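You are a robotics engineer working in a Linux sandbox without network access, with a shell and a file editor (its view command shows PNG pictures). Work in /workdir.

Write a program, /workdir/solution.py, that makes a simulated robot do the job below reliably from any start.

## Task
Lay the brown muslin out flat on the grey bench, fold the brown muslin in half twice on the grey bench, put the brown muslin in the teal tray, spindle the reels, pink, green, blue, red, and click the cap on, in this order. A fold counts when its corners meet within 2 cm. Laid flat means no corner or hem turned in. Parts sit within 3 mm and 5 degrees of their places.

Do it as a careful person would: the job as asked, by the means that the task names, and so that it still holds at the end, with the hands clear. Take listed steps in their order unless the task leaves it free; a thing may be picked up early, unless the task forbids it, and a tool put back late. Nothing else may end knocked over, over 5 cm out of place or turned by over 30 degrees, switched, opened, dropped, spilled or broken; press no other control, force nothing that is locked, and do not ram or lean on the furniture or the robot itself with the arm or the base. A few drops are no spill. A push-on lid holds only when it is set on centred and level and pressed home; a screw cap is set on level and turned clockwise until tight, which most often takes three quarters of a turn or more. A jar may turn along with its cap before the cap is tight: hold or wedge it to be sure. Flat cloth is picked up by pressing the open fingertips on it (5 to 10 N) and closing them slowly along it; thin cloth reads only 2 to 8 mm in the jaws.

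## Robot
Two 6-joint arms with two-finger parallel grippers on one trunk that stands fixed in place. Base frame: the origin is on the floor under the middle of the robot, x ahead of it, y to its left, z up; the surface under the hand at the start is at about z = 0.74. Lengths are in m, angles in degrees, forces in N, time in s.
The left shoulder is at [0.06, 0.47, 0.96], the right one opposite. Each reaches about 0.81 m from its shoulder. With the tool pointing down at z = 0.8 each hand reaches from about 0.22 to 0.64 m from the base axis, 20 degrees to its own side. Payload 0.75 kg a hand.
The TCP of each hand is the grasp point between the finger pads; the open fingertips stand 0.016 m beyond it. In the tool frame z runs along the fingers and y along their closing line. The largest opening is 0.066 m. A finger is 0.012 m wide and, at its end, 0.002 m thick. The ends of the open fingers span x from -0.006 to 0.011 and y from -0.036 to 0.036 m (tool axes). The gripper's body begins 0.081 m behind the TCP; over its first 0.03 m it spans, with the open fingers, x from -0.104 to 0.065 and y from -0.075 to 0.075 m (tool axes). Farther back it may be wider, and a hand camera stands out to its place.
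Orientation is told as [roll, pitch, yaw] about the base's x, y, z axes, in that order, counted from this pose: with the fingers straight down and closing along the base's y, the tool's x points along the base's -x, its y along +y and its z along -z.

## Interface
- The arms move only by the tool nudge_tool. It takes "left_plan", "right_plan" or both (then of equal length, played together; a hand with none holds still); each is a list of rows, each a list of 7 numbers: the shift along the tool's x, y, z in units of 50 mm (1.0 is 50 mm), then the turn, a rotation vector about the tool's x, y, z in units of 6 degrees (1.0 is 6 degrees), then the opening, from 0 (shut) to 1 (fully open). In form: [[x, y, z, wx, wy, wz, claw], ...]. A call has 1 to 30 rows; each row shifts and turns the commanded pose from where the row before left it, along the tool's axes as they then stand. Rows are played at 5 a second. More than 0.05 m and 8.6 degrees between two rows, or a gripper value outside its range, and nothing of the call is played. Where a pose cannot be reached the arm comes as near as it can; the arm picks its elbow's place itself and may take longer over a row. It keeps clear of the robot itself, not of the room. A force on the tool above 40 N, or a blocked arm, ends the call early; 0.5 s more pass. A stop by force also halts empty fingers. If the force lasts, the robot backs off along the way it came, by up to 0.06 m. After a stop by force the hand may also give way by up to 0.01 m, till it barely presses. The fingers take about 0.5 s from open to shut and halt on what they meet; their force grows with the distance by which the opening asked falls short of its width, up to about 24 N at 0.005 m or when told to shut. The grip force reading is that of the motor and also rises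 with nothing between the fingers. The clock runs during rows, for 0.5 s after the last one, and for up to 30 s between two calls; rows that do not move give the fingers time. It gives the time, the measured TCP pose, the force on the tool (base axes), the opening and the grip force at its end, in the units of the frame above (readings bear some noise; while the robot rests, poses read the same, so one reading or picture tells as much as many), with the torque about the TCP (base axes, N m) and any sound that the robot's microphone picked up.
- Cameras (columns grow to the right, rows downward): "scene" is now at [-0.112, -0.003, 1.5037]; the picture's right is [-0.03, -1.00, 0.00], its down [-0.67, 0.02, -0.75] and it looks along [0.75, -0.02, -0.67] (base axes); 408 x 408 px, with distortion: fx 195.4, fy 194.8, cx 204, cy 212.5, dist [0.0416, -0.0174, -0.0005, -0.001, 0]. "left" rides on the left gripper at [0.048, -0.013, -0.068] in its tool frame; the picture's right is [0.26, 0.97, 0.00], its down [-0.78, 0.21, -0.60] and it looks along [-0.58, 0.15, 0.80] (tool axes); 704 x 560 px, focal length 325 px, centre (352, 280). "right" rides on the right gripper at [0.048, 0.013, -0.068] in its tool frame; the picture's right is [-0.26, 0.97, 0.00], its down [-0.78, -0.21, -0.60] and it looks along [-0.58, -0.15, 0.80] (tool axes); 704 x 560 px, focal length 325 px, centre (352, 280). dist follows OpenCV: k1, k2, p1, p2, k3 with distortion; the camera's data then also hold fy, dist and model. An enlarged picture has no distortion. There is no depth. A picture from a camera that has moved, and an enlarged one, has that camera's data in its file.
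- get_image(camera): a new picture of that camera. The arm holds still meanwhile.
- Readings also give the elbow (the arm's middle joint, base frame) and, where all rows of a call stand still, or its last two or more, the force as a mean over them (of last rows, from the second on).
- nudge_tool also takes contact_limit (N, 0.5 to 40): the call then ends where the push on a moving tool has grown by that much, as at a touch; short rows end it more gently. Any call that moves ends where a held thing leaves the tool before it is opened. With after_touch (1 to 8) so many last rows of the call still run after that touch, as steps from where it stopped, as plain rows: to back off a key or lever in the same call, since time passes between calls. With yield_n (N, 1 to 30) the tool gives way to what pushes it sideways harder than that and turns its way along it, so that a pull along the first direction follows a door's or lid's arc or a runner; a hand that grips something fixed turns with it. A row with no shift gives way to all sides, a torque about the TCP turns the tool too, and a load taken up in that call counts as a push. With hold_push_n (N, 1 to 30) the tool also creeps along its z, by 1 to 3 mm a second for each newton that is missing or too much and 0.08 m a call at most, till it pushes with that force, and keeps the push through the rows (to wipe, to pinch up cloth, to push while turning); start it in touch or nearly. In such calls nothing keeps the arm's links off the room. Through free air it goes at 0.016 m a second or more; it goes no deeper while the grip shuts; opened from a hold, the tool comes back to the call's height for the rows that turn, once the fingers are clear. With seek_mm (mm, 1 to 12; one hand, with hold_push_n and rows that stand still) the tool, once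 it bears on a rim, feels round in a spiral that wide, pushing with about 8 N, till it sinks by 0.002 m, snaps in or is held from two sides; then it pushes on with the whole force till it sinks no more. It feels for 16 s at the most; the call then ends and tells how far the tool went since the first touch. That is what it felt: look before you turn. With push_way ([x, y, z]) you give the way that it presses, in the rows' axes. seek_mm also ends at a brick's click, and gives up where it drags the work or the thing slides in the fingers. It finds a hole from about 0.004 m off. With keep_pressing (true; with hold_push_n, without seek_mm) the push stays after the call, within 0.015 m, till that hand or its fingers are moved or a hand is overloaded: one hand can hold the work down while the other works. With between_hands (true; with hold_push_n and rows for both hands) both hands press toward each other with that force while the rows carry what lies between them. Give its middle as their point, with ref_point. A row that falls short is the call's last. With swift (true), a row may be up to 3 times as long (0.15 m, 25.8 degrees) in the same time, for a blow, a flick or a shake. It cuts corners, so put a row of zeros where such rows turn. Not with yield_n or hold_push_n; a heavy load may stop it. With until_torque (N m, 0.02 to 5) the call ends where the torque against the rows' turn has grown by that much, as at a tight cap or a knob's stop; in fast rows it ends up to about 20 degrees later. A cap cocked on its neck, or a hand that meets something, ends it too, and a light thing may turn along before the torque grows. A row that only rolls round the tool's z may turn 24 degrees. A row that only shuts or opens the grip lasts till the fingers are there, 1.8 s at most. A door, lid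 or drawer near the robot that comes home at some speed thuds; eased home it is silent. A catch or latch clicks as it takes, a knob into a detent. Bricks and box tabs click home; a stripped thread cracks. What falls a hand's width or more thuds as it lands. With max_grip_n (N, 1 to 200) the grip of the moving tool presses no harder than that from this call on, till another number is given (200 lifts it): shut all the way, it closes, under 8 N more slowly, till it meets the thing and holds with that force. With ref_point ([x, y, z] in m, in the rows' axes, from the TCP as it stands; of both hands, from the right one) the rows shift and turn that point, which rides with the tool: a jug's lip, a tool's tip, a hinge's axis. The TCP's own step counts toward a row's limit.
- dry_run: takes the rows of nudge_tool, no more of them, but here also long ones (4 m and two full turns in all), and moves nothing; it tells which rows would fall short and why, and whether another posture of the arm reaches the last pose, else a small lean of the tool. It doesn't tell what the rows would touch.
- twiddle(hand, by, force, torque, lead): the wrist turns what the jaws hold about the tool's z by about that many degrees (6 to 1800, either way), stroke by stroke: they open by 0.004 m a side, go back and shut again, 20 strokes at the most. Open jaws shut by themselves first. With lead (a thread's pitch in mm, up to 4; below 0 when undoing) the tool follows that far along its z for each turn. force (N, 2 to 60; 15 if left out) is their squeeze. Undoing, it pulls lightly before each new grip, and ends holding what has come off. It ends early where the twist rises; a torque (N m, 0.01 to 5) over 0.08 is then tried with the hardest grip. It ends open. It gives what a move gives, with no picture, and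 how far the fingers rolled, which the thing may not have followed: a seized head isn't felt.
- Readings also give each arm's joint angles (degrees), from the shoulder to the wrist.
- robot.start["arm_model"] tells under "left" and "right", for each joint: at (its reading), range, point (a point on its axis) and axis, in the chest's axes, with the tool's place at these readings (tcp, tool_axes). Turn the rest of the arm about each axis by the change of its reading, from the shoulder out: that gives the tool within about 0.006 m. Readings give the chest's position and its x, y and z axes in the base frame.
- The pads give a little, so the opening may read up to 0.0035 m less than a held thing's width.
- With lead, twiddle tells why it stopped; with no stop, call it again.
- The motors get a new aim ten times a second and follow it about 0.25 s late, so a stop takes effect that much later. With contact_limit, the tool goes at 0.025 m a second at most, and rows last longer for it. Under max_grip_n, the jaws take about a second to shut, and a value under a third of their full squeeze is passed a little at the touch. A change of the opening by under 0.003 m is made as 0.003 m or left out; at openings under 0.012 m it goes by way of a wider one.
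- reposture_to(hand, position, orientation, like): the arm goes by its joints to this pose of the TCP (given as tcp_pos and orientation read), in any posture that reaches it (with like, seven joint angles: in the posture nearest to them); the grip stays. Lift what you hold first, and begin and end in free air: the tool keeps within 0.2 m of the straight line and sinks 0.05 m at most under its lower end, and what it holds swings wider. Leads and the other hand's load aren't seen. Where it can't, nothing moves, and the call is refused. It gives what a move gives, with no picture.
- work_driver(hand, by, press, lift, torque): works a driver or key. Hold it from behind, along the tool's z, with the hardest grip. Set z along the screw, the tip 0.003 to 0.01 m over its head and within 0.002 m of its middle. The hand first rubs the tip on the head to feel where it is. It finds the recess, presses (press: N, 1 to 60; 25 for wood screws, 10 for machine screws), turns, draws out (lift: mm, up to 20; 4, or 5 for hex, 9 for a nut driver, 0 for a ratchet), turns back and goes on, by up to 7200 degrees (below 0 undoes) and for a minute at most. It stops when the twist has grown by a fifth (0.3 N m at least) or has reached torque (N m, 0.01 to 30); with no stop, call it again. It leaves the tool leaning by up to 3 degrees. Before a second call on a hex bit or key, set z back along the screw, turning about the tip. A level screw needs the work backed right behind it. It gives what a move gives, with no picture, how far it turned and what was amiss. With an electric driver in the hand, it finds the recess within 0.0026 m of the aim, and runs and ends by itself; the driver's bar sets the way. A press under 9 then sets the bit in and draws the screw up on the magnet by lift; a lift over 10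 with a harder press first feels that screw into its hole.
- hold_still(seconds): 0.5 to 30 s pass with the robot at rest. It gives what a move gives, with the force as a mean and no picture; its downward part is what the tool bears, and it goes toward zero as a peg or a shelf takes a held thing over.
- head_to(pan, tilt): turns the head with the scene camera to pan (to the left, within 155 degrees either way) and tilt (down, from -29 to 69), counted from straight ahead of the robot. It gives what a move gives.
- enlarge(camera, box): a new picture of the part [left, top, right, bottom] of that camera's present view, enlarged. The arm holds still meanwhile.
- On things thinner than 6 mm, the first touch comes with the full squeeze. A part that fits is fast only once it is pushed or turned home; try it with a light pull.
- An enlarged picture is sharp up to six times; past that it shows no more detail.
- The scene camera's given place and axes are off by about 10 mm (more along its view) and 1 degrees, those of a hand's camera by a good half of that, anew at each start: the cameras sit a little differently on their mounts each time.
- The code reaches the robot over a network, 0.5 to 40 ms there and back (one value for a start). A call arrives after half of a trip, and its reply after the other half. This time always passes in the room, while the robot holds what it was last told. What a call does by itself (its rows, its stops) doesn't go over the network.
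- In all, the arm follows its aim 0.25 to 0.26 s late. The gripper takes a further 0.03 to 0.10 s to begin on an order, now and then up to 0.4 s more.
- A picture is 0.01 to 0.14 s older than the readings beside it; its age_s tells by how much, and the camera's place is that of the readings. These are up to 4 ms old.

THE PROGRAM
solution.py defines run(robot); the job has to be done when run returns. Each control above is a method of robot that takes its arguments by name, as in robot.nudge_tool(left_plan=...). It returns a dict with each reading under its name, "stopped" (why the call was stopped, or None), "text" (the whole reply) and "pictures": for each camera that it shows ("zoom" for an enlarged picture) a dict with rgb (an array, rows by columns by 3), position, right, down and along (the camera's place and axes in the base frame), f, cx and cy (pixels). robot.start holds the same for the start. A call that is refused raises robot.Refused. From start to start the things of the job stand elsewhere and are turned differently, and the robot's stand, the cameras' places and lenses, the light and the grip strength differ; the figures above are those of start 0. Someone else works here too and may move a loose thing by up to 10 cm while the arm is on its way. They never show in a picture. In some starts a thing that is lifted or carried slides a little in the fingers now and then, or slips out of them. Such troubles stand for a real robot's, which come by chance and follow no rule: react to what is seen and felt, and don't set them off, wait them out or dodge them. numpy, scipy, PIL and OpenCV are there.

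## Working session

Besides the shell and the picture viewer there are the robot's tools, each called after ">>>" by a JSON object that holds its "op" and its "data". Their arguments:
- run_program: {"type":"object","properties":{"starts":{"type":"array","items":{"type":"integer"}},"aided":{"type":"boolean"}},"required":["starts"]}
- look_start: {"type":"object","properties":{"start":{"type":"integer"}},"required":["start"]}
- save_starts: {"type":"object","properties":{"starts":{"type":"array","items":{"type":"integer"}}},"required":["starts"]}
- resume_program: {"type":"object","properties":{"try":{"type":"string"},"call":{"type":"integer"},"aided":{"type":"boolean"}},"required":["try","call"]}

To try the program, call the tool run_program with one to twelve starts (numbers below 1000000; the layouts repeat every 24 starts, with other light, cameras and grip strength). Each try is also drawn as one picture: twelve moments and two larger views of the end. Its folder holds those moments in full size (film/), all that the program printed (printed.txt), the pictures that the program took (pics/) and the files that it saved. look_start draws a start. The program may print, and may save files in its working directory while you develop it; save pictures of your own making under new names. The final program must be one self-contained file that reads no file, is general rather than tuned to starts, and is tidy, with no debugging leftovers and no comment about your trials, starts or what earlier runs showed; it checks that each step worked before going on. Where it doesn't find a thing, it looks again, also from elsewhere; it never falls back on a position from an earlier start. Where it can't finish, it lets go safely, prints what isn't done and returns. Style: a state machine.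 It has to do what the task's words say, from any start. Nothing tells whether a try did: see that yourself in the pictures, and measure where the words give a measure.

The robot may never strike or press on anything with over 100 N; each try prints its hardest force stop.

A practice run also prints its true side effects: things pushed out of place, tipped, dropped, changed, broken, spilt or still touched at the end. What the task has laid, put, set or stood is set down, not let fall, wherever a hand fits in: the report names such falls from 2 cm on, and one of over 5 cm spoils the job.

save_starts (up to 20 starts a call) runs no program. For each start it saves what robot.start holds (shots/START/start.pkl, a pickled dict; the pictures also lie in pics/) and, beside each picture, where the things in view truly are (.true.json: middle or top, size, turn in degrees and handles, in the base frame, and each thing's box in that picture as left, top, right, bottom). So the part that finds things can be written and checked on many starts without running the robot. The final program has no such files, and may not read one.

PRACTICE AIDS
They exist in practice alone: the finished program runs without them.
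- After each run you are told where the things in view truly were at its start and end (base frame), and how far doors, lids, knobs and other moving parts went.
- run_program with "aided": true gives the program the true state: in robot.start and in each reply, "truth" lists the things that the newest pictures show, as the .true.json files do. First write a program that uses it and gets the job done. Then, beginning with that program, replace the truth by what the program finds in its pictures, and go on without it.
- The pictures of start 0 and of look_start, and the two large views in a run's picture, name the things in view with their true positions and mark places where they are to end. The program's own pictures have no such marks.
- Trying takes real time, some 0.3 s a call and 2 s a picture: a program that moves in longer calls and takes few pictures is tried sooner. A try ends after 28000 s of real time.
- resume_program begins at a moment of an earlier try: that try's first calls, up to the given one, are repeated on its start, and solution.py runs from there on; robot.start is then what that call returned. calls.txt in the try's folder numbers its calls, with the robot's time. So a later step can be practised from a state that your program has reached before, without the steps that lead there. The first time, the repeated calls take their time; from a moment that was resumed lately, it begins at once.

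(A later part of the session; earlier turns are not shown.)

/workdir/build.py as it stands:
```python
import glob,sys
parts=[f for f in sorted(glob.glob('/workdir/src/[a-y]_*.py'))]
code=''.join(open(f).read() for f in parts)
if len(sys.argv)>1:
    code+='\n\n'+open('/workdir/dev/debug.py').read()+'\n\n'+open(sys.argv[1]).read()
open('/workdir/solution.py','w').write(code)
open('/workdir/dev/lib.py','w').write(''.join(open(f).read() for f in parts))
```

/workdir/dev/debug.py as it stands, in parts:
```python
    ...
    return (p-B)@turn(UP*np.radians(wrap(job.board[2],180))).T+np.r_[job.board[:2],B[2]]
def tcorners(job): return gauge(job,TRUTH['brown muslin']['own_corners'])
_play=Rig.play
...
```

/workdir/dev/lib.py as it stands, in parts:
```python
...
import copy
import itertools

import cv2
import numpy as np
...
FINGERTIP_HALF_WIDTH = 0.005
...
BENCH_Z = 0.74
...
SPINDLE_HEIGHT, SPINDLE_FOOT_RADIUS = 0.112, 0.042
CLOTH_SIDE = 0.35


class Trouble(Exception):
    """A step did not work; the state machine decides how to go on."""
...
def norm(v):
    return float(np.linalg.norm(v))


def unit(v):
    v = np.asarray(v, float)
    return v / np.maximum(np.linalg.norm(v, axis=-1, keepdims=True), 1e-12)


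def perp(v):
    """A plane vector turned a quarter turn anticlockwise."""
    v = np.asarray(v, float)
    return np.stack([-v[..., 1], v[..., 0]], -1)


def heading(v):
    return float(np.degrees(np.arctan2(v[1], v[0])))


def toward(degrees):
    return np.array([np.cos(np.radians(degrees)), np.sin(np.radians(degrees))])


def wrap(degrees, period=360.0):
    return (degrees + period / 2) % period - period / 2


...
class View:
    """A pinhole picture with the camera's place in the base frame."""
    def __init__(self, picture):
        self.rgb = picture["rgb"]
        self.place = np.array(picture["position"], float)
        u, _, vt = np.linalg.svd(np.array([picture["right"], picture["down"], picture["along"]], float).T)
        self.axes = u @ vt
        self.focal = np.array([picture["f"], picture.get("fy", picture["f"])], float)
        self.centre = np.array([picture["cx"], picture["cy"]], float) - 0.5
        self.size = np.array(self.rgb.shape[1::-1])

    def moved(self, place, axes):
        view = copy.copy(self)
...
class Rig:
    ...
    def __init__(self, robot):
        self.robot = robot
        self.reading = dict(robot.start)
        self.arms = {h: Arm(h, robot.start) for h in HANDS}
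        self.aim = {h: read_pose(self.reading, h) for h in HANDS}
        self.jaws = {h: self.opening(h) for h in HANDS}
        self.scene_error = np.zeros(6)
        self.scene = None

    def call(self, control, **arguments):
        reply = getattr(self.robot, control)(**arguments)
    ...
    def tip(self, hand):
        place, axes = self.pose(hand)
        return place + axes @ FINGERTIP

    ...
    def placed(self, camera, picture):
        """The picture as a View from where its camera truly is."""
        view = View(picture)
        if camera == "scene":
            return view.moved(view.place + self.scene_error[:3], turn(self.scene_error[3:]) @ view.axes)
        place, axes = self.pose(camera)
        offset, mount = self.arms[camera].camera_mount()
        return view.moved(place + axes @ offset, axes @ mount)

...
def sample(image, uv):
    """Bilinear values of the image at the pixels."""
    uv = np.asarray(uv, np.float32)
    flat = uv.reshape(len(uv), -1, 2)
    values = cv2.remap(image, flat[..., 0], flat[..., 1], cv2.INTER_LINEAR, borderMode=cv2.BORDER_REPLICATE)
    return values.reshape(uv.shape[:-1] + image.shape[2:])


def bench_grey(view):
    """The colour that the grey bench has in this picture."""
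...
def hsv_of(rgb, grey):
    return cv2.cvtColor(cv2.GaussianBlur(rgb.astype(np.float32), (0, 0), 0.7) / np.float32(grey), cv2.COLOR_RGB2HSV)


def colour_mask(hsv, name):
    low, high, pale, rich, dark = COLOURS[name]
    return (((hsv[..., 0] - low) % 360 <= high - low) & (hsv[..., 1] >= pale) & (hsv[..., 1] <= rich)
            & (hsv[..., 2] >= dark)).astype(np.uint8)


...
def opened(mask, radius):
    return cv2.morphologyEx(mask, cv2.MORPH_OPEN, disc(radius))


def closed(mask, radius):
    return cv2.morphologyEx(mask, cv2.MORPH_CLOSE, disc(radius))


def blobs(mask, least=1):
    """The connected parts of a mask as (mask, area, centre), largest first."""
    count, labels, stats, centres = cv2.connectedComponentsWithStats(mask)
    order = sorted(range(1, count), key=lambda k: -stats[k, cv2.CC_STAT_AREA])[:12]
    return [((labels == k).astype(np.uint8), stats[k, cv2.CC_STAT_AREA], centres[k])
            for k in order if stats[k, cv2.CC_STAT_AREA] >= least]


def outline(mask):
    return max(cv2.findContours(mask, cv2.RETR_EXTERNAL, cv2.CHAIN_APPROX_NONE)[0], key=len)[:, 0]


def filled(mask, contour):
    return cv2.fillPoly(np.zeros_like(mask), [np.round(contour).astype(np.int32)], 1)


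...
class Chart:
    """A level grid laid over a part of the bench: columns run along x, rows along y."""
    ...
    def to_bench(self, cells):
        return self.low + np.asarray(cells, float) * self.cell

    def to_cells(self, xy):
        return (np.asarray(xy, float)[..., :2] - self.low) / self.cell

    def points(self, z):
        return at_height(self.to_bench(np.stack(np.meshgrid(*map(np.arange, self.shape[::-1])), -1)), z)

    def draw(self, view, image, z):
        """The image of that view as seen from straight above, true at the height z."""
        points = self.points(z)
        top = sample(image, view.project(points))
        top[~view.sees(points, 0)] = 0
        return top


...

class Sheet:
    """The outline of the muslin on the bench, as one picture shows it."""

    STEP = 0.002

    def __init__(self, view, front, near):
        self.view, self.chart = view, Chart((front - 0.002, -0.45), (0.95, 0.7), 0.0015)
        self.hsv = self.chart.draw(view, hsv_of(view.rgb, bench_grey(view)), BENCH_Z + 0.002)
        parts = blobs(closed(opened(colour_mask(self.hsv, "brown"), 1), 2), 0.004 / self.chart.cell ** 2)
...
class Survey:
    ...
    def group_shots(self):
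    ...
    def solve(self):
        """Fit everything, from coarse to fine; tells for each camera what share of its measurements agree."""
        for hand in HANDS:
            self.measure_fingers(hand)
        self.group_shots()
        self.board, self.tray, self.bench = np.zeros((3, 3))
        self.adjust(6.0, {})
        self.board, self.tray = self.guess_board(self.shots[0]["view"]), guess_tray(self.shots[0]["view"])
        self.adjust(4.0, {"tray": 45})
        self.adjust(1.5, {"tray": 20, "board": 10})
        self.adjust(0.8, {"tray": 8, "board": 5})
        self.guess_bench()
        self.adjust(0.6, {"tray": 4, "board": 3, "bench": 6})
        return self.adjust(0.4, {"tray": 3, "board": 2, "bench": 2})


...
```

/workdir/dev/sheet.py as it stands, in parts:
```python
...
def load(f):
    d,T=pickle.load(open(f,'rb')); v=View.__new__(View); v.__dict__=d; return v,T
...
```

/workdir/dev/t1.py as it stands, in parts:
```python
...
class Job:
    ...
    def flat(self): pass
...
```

```bash
cd /workdir && python - <<'E'
import json,glob,numpy as np
for s in range(6,24):
    T={}
    for f in glob.glob(f'shots/{s}/pics/*.true.json'):
        for t in json.load(open(f))['things']: T[t['name']]=t
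    m=T.get('brown muslin',{'centre':[0,0],'corners':[[0,0]]}); tr=T.get('teal tray',{'centre':[0,0],'yaw':0}); c=T.get('wooden end cap',{})
    ymax=max(p[1] for p in m['corners'])
    print(s,m['centre'][:2],'tray',tr['centre'][:2],tr['yaw'],'over',round(ymax-(tr['centre'][1]-0.125),3),'cap',c.get('centre'),c.get('tilt'),c.get('yaw'),'brd',T['small project board']['centre'][0], ' '.join(f"{T[n]['centre'][0]},{T[n]['centre'][1]},{T[n]['tilt']}" for n in T if 'lace' in n))
E
python - <<'E'
import cv2,numpy as np,glob
ims=[]
for s in range(24):
    f=glob.glob(f'/workdir/shots/{s}/pics/*scene.png')[0]; im=cv2.imread(f)[170:300,90:310]; im=cv2.resize(im,None,fx=1.8,fy=1.8,interpolation=cv2.INTER_CUBIC); cv2.putText(im,str(s),(3,15),0,0.5,(0,255,255)); ims.append(im)
cv2.imwrite('/workdir/view/a.png',np.vstack([np.hstack(ims[i:i+4]) for i in range(0,24,4)]))
E
```

```text
6 [0.471, -0.005] tray [0, 0] 0 over 0.259 cap [0.396, -0.362, 0.757] 0 -49.0 brd 0.47 0.308,-0.251,14 0.35,-0.157,12 0.469,-0.185,0 0.4,-0.252,0
7 [0.558, -0.026] tray [0.477, 0.278] -99.0 over -0.062 cap [0.449, -0.158, 0.748] 0 -96.0 brd 0.47 0.453,-0.347,0 0.328,-0.155,12 0.612,-0.324,0 0.31,-0.372,17
8 [0.5, 0.088] tray [0.391, 0.362] -84.0 over -0.03 cap [0.381, -0.333, 0.748] 0 -90.0 brd 0.42 0.415,-0.268,0 0.316,-0.11,14 0.402,-0.182,0 0.319,-0.295,0
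9 [0.5, 0.081] tray [0.446, 0.307] -97.0 over 0.039 cap [0.352, -0.226, 0.757] 0 175.0 brd 0.42 0.39,-0.307,0 0.288,-0.169,0 0.41,-0.12,21 0.294,-0.285,0
10 [0.487, -0.021] tray [0, 0] 0 over 0.227 cap [0.405, -0.193, 0.757] 0 -166.0 brd 0.47 0.483,-0.353,0 0.309,-0.229,15 0.462,-0.165,17 0.38,-0.345,0
11 [0.569, -0.014] tray [0.429, 0.381] -89.0 over -0.14 cap [0.42, -0.271, 0.757] 0 124.0 brd 0.47 0.501,-0.349,0 0.335,-0.231,0 0.432,-0.204,0 0.304,-0.31,15
12 [0.494, 0.033] tray [0.469, 0.299] -88.0 over -0.012 cap [0.37, -0.09, 0.749] 180 -159.0 brd 0.42 0.295,-0.105,11 0.37,-0.334,12 0.344,-0.193,0 0.32,-0.268,0
13 [0.556, 0.032] tray [0.516, 0.29] -95.0 over -0.008 cap [0.486, -0.254, 0.757] 0 -21.0 brd 0.47 0.518,-0.381,12 0.324,-0.22,0 0.429,-0.17,21 0.349,-0.378,17
14 [0.536, 0.073] tray [0.434, 0.324] -90.0 over 0.006 cap [0.47, -0.183, 0.757] 0 -60.0 brd 0.47 0.422,-0.282,0 0.311,-0.159,13 0.392,-0.385,12 0.314,-0.298,22
15 [0.536, -0.04] tray [0.493, 0.272] -64.0 over -0.053 cap [0.496, -0.16, 0.748] 0 102.0 brd 0.47 0.366,-0.377,14 0.483,-0.353,0 0.454,-0.238,0 0.308,-0.212,17
16 [0.507, 0.04] tray [0.42, 0.323] -84.0 over -0.029 cap [0.415, -0.243, 0.757] 0 53.0 brd 0.42 0.382,-0.332,12 0.323,-0.126,0 0.413,-0.108,13 0.32,-0.222,0
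17 [0.483, 0.081] tray [0.481, 0.286] -82.0 over 0.031 cap [0.372, -0.3, 0.757] 0 140.0 brd 0.47 0.483,-0.343,0 0.391,-0.169,18 0.315,-0.155,12 0.476,-0.255,0
18 [0.442, 0.028] tray [0, 0] 0 over 0.29 cap [0.553, -0.289, 0.757] 0 -84.0 brd 0.42 0.418,-0.336,11 0.291,-0.165,0 0.373,-0.242,0 0.301,-0.269,0
19 [0.472, 0.108] tray [0.458, 0.297] -63.0 over 0.066 cap [0.569, -0.278, 0.757] 0 135.0 brd 0.42 0.425,-0.319,19 0.317,-0.107,12 0.41,-0.172,0 0.279,-0.321,22
20 [0.53, 0.101] tray [0.447, 0.331] -82.0 over 0.013 cap [0.603, -0.273, 0.749] 180 30.0 brd 0.42 0.407,-0.306,0 0.397,-0.206,0 0.404,-0.112,15 0.307,-0.249,0
21 [0.551, 0.023] tray [0.473, 0.298] -101.0 over -0.026 cap [0.328, -0.179, 0.757] 0 75.0 brd 0.47 0.329,-0.384,12 0.492,-0.154,11 0.402,-0.169,20 0.359,-0.285,0
22 [0.481, 0.001] tray [0, 0] 0 over 0.267 cap None None None brd 0.42 0.449,-0.295,0 0.289,-0.135,0 0.412,-0.119,20 0.275,-0.245,0
23 [0.502, 0.093] tray [0.425, 0.282] -97.0 over 0.068 cap [0.546, -0.276, 0.757] 0 -98.0 brd 0.42 0.429,-0.297,0 0.284,-0.182,0 0.393,-0.18,0 0.285,-0.288,0
```

View /workdir/view/a.png

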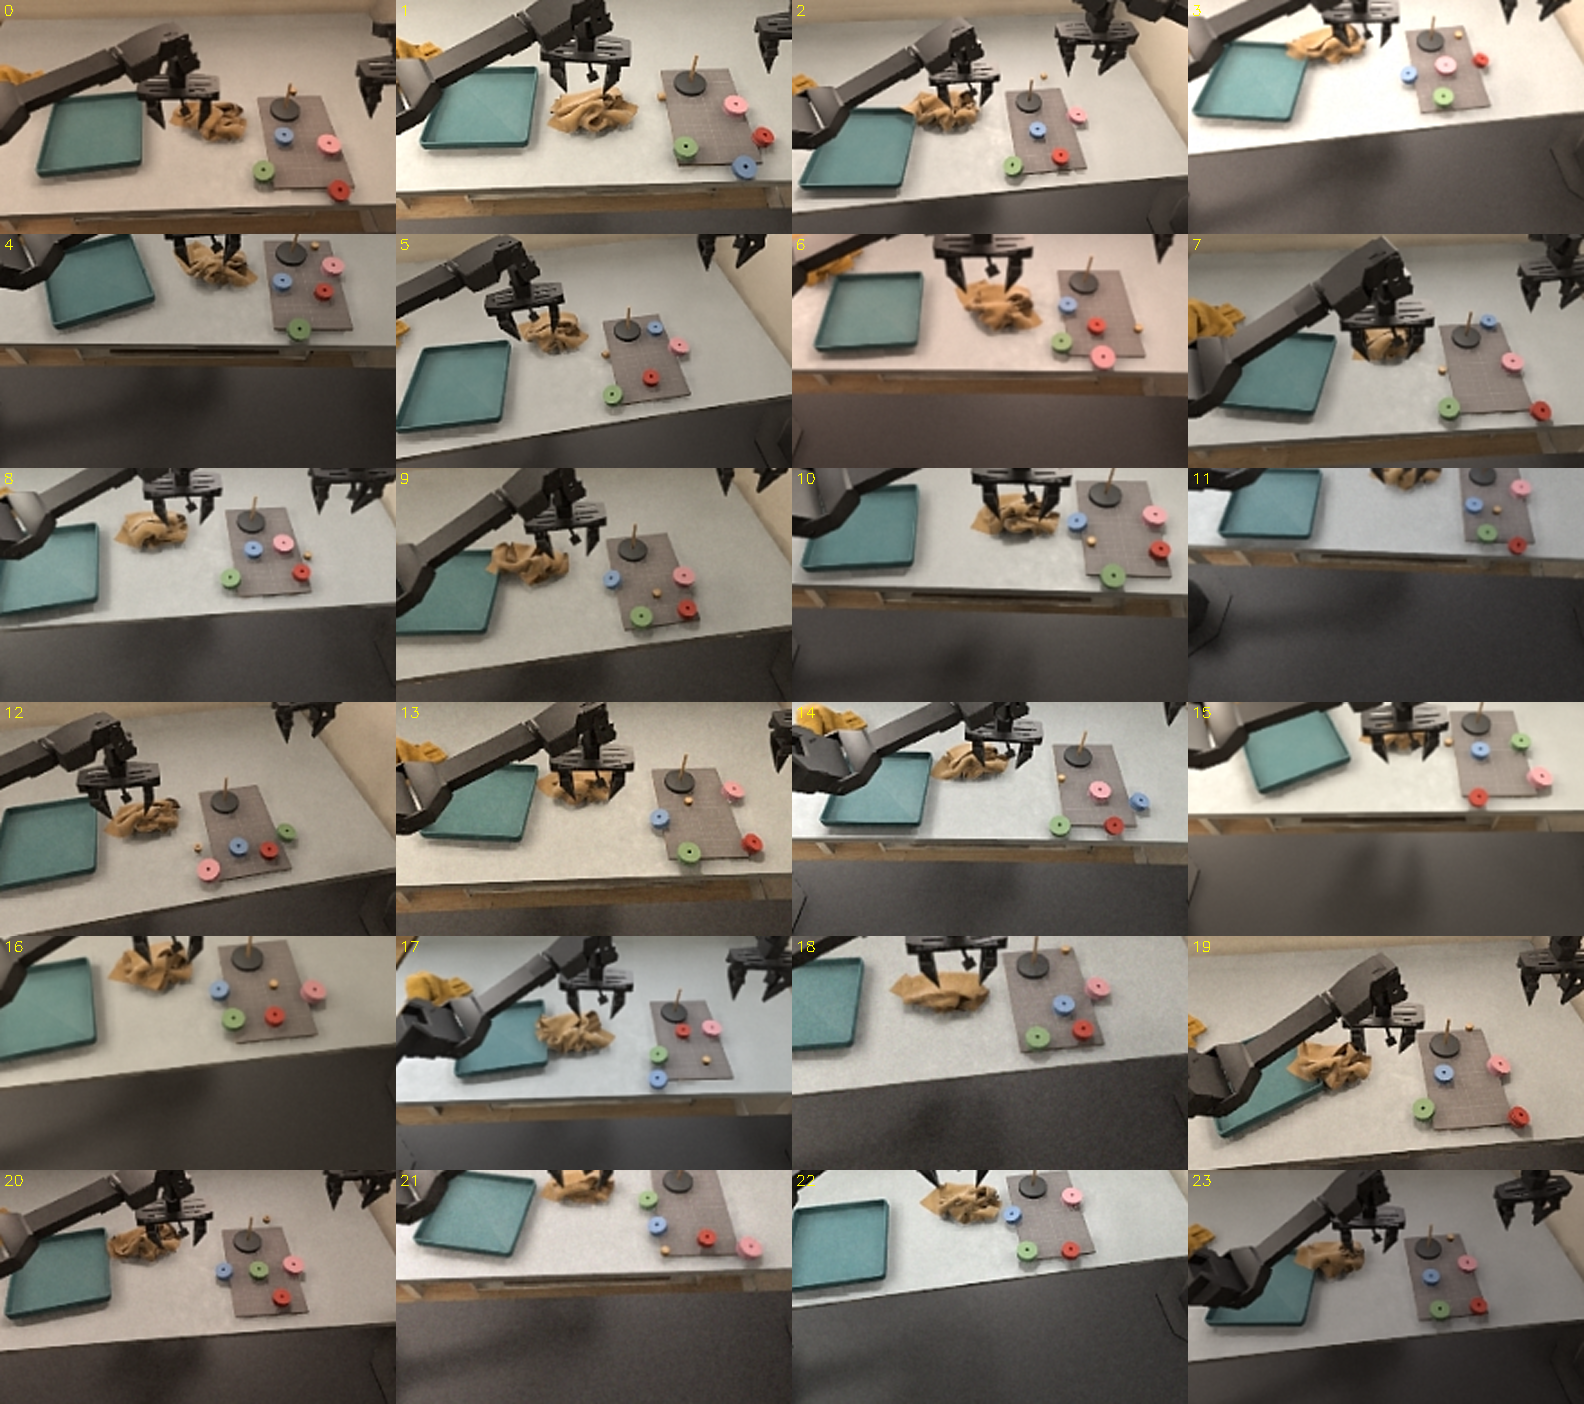

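```bash
cd /workdir && mkdir -p dev/old && cp -r src dev/old/src_024 && python - <<'E'
import re
p='src/c_vision.py'; s=open(p).read()
s=s[:s.index('class Sheet:')]
s+='''def fit_line(points):
    """A point on the line through the points, and its direction from the first toward the last."""
    way = np.linalg.svd(points - points.mean(0), full_matrices=False)[2][0]
    return points.mean(0), way * np.sign(way @ (points[-1] - points[0]))


def meeting_point(first, second):
    (a, u), (b, v) = first, second
    return a + u * ((b - a) @ perp(v)) / (u @ perp(v) + 1e-9)


Tip = namedtuple("Tip", "index point inward angle crooked blunt corner")


class Sheet:
    """The outline of the muslin on the bench, as one picture shows it."""

    STEP = 0.002

    def __init__(self, view, chart, near, least):
        self.view, self.chart = view, chart
        hsv = chart.draw(view, hsv_of(view.rgb, view.grey), BENCH_Z + 0.002)
        parts = blobs(closed(opened(colour_mask(hsv, "brown"), 1), 2), least / chart.cell ** 2)
        parts = [part for part in parts if np.median(hsv[..., 1][part[0] > 0]) < 0.64]
        if not parts:
            raise Trouble("the muslin is not in sight")
        mask = min(parts, key=lambda part: norm(chart.to_bench(part[2]) - near[:2]) / np.sqrt(part[1]))[0]
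        self.mask = filled(mask, outline(mask))
        self.share = self.mask.sum() * (chart.cell / CLOTH_SIDE) ** 2
        self.middle = chart.to_bench(np.argwhere(self.mask).mean(0)[::-1])
        self.depth = cv2.distanceTransform(np.pad(self.mask, 1), cv2.DIST_L2, 5) * chart.cell
        edge = chart.to_bench(outline(self.mask)[::-1])
        edge = sum(np.roll(edge, k, 0) for k in (-1, 0, 1)) / 3
        run = np.r_[0, np.cumsum(np.linalg.norm(np.diff(edge, axis=0), axis=1))]
        self.edge = np.stack([np.interp(np.arange(0, run[-1], self.STEP), run, edge[:, k]) for k in (0, 1)], -1)

    def inside(self, points):
        """How far inside the outline the points lie; 0 outside."""
        return sample(self.depth, self.chart.to_cells(points).reshape(len(points), -1, 2) + 1).reshape(points.shape[:-1])

    def arc(self, first, last):
        """The outline between two of its points, anticlockwise."""
        return self.edge[np.arange(first, first + (last - first) % len(self.edge) + 1) % len(self.edge)]

    def tip_at(self, index, span=0.05):
        """The shape of the outline round one of its points; blunt is how far it falls short of a sharp corner."""
        count = round(span / self.STEP)
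        sides = self.arc(index + count // 5, index + count), self.arc(index - count, index - count // 5)[::-1]
        lines = [fit_line(side) for side in sides]
        corner = meeting_point(*lines)
        crooked = max(np.abs((side - point) @ perp(way)).max() for side, (point, way) in zip(sides, lines))
        inward = unit(perp(lines[0][1] - lines[1][1]))
        return Tip(index, self.edge[index], inward, (heading(lines[1][1]) - heading(lines[0][1])) % 360, crooked,
                   np.linalg.norm(self.edge - corner, axis=1).min(), corner)

    def tip_toward(self, degrees):
        return self.tip_at(int(np.argmax(self.edge @ toward(degrees))))

    def tips(self, span=0.04):
        """The places where the outline juts out."""
        count = round(span / self.STEP)
        ahead, behind = (unit(np.roll(self.edge, k, 0) - self.edge) for k in (-count, count))
        angles = np.degrees(np.arctan2(np.sum(perp(ahead) * behind, 1), np.sum(ahead * behind, 1))) % 360
        sharpest = np.min([np.roll(angles, k) for k in range(-count // 2, count // 2 + 1)], 0)
        return [self.tip_at(i, 1.25 * span) for i in np.nonzero((angles < 145) & (angles <= sharpest))[0]]

    def corners(self):
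        """The near right, far right, far left and near left corner of a roughly rectangular outline."""
        yaw = wrap(cv2.minAreaRect(np.float32(self.edge))[2], 90)
        return [self.tip_toward(yaw + way) for way in (-135, -45, 45, 135)]

    def pinch_spot(self, target, yaw, opening, margin=0.005):
        """The spot nearest to the target where both open fingertips stand on the cloth, or None."""
        spots = target + np.stack(np.meshgrid(*[np.arange(-0.08, 0.08, 0.002)] * 2), -1).reshape(-1, 2)
        pads = [a * FINGERTIP_HALF_WIDTH * toward(yaw) + b * (opening / 2 + 0.001) * perp(toward(yaw))
                for a in (1, -1) for b in (1, 0, -1)]
        spots = spots[np.min([self.inside(spots + pad) for pad in pads], 0) >= margin]
        return spots[np.argmin(np.linalg.norm(spots - target, axis=1))] if len(spots) else None

    def straddle_spot(self, tip, yaw, opening, bite):
        """The spot where the open fingertips stand on the bench with a tip between them, or None.

        bite is how far a square corner would stick out beyond the fingers."""
        inward = toward(yaw) * np.sign(toward(yaw) @ tip.inward)
        along, across = np.arange(-0.012, 0.05, 0.001), np.arange(-0.042, 0.042, 0.001)
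        cloth = self.inside(tip.point + along[:, None, None] * inward + across[:, None] * perp(inward)) > self.chart.cell / 2
        row = int(np.searchsorted(np.cumsum(cloth.sum(1)) * 1e-6, bite ** 2))
        if not 12 < row < 46:
            return None
        taken, band = across[cloth[row]], across[cloth[row - 6:row + 7].any(0)]
        spare = (opening - np.ptp(band)) / 2 - 0.003
        if spare < 0:
            return None
        middle = (band[0] + band[-1]) / 2
        return tip.point + along[row] * inward + np.clip(taken.mean(), middle - spare / 2, middle + spare / 2) * perp(inward)


def corner_doubt(tip):
    """Near 0 for a tip that looks like a square corner lying flat."""
    return min(abs(tip.angle - 90) / 25, 2.0) + min(tip.crooked / 0.004, 1.5) + min(tip.blunt / 0.008, 1.5)


def is_square(tip):
    return abs(tip.angle - 90) < 17 and tip.crooked < 0.004 and tip.blunt < 0.008
'''
open(p,'w').write(s)

p='src/a_geometry.py'; s=open(p).read()
s=s.replace('import itertools\n','import itertools\nfrom collections import namedtuple\n').replace('CLOTH_SIDE = 0.35\n','CLOTH_SIDE = 0.352\n')
s=s.replace('''        self.size = np.array(self.rgb.shape[1::-1])
''','''        self.size = np.array(self.rgb.shape[1::-1])
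        self.grey = None        # the colour of the bench to this camera
''')
open(p,'w').write(s)

p='src/b_rig.py'; s=open(p).read()
s=s.replace('''        self.scene = None
''','''        self.scene = None
        self.grey = {}
''').replace('''        view = View(picture)
        if camera == "scene":''','''        view = View(picture)
        view.grey = self.grey.get(camera)
        if camera == "scene":''')
open(p,'w').write(s)

p='src/d_calibration.py'; s=open(p).read()
s=s.replace('''        self.group_shots()
        self.board,''','''        self.group_shots()
        for camera, (index, *_) in self.groups.items():
            self.rig.grey[camera] = np.median([bench_grey(self.shots[i]["view"]) for i in index], 0)
        self.board,''')
open(p,'w').write(s)
E
cat > /tmp/t.py <<'E'
import sys; sys.path.insert(0,'/workdir/dev')
from sheet import *
E
cat > dev/sheet.py <<'E'
import sys,pickle; sys.path.insert(0,'/workdir/dev')
from lib import *
def load(f):
    d,T=pickle.load(open(f,'rb')); v=View.__new__(View); v.__dict__=d
    if getattr(v,'grey',None) is None: v.grey=bench_grey(v)
    return v,T
def show(t): return f"({t.corner[0]:.3f},{t.corner[1]:.3f} a{t.angle:.0f} c{t.crooked*1000:.1f} b{t.blunt*1000:.1f}{' SQ' if is_square(t) else ''})"
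if __name__=='__main__':
  for k,f in enumerate(sys.argv[1:]):
    v,T=load(f); front=T['small project board']['centre'][0]-0.19
    sh=Sheet(v,Chart((front-0.002,-0.45),(0.95,0.7),0.0015),np.array([0.45,0.05]),0.004); im=sh.chart.draw(v,v.rgb,0.742).copy()
    for u in sh.chart.to_cells(sh.edge): im[int(round(u[1])),int(round(u[0]))]=(0,255,0)
    for t in sh.tips():
        u=sh.chart.to_cells(t.point).astype(int); cv2.circle(im,tuple(u),4,(255,0,0),1)
        p=sh.straddle_spot(t,heading(t.inward),0.064,0.017)
        if p is not None: cv2.line(im,*[tuple(sh.chart.to_cells(p+s*0.032*perp(t.inward)).astype(int)) for s in (1,-1)],(255,0,255),1)
    for c in T['brown muslin']['own_corners']: cv2.circle(im,tuple(sh.chart.to_cells(np.array(c)).astype(int)),2,(0,0,255),-1)
    a,b=sh.chart.to_cells(np.array([[front,-0.2],[front+0.45,0.45]])).astype(int)
    im=np.ascontiguousarray(im[a[1]:b[1],a[0]:b[0]].transpose(1,0,2)[::-1,::-1,::-1]); cv2.putText(im,f.split('/')[-2][4:]+' '+f.split('/')[-1][:-4],(60,12),0,0.45,(0,0,0))
    cv2.imwrite(f'/tmp/sh{k:02d}.png',im)
    if '-q' not in sys.argv[0]: print(f,round(sh.share,2),*[show(t) for t in sh.corners()]); print('    ',T['brown muslin']['own_corners'])
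E
python build.py; export OMP_NUM_THREADS=1; rm -f /tmp/sh*.png; python dev/sheet.py runs/014_start14/s136.pkl runs/014_start0/s127.pkl runs/014_start0/s160.pkl runs/024_start14/s173.pkl runs/014_start14/s093.pkl runs/014_start0/s094.pkl runs/014_start{0,1,4,9,14}/s046.pkl; ./m 4 330 /tmp/sh*.png
```

```text
runs/014_start14/s136.pkl 0.98 (0.298,-0.090 a85 c2.1 b4.0 SQ) (0.646,-0.088 a95 c0.6 b0.7 SQ) (0.634,0.265 a91 c0.7 b2.2 SQ) (0.294,0.251 a86 c2.6 b3.7 SQ)
     [[0.3, -0.093, 0.741], [0.649, -0.093, 0.741], [0.636, 0.264, 0.741], [0.291, 0.253, 0.752]]
runs/014_start0/s127.pkl 0.94 (0.299,-0.111 a91 c0.9 b4.2 SQ) (0.603,-0.116 a113 c1.6 b2.2) (0.627,0.236 a93 c0.9 b2.1 SQ) (0.283,0.221 a79 c2.0 b3.4 SQ)
     [[0.305, -0.107, 0.76], [0.581, -0.086, 0.741], [0.63, 0.239, 0.741], [0.28, 0.219, 0.741]]
runs/014_start0/s160.pkl 0.85 (0.353,-0.110 a84 c6.0 b0.5) (0.650,-0.115 a115 c0.9 b3.3) (0.661,0.238 a91 c0.7 b1.9 SQ) (0.359,0.208 a99 c1.1 b2.9 SQ)
     [[0.334, -0.108, 0.744], [0.64, -0.092, 0.741], [0.663, 0.242, 0.741], [0.396, 0.204, 0.741]]
runs/024_start14/s173.pkl 0.52 (0.329,-0.100 a87 c0.7 b2.7 SQ) (0.515,-0.070 a99 c4.6 b2.9) (0.505,0.249 a98 c3.6 b0.6 SQ) (0.321,0.258 a95 c1.5 b2.1 SQ)
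     [[0.513, -0.083, 0.749], [0.488, -0.092, 0.741], [0.47, 0.262, 0.741], [0.499, 0.254, 0.753]]
runs/014_start14/s093.pkl 0.54 (0.325,0.135 a90 c1.0 b0.3 SQ) (0.593,-0.083 a58 c1.2 b5.2) (0.591,0.352 a116 c5.4 b2.6) (0.535,0.384 a94 c1.9 b1.1 SQ)
     [[0.322, 0.133, 0.742], [0.57, -0.089, 0.761], [0.369, 0.178, 0.746], [0.536, 0.386, 0.748]]
runs/014_start0/s094.pkl 0.42 (0.434,0.018 a86 c1.0 b2.4 SQ) (0.540,-0.070 a76 c2.4 b6.5 SQ) (0.605,0.341 a74 c0.9 b6.2 SQ) (0.474,0.332 a94 c1.2 b2.7 SQ)
     [[0.435, 0.018, 0.744], [0.523, -0.047, 0.741], [0.442, 0.189, 0.742], [0.473, 0.337, 0.742]]
runs/014_start0/s046.pkl 0.19 (0.470,-0.117 a116 c3.0 b3.5) (0.585,-0.134 a99 c6.1 b5.9) (0.607,0.049 a132 c3.9 b2.4) (0.532,0.080 a96 c1.0 b3.1 SQ)
     [[0.489, -0.046, 0.741], [0.537, -0.135, 0.744], [0.537, 0.036, 0.764], [0.536, 0.086, 0.741]]
runs/014_start1/s046.pkl 0.2 (0.440,-0.075 a131 c4.9 b2.5) (0.565,-0.050 a102 c3.8 b6.9 SQ) (0.530,0.114 a119 c6.2 b4.0) (0.427,0.124 a102 c7.4 b10.5)
     [[0.443, -0.01, 0.741], [0.496, -0.1, 0.745], [0.476, 0.095, 0.772], [0.447, 0.132, 0.742]]
runs/014_start4/s046.pkl 0.2 (0.452,-0.125 a108 c6.7 b9.1) (0.585,-0.121 a117 c1.7 b3.1) (0.625,0.009 a116 c2.0 b0.5) (0.509,0.043 a149 c2.9 b1.1)
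     [[0.48, -0.024, 0.741], [0.483, -0.151, 0.745], [0.507, 0.025, 0.781], [0.584, 0.088, 0.741]]
runs/014_start9/s046.pkl 0.21 (0.463,-0.009 a100 c2.8 b5.6 SQ) (0.632,0.037 a35 c1.4 b12.8) (0.613,0.201 a73 c6.6 b17.1) (0.466,0.232 a29 c7.6 b44.9)
     [[0.458, 0.077, 0.741], [0.532, -0.008, 0.751], [0.49, 0.119, 0.781], [0.506, 0.221, 0.746]]
runs/014_start14/s046.pkl 0.21 (0.507,-0.018 a121 c3.6 b2.0) (0.629,0.082 a158 c5.6 b1.1) (0.625,0.112 a169 c3.6 b3.7) (0.483,0.206 a85 c2.0 b8.1)
     [[0.502, 0.062, 0.741], [0.557, -0.037, 0.756], [0.5, 0.121, 0.789], [0.489, 0.205, 0.746]]
```

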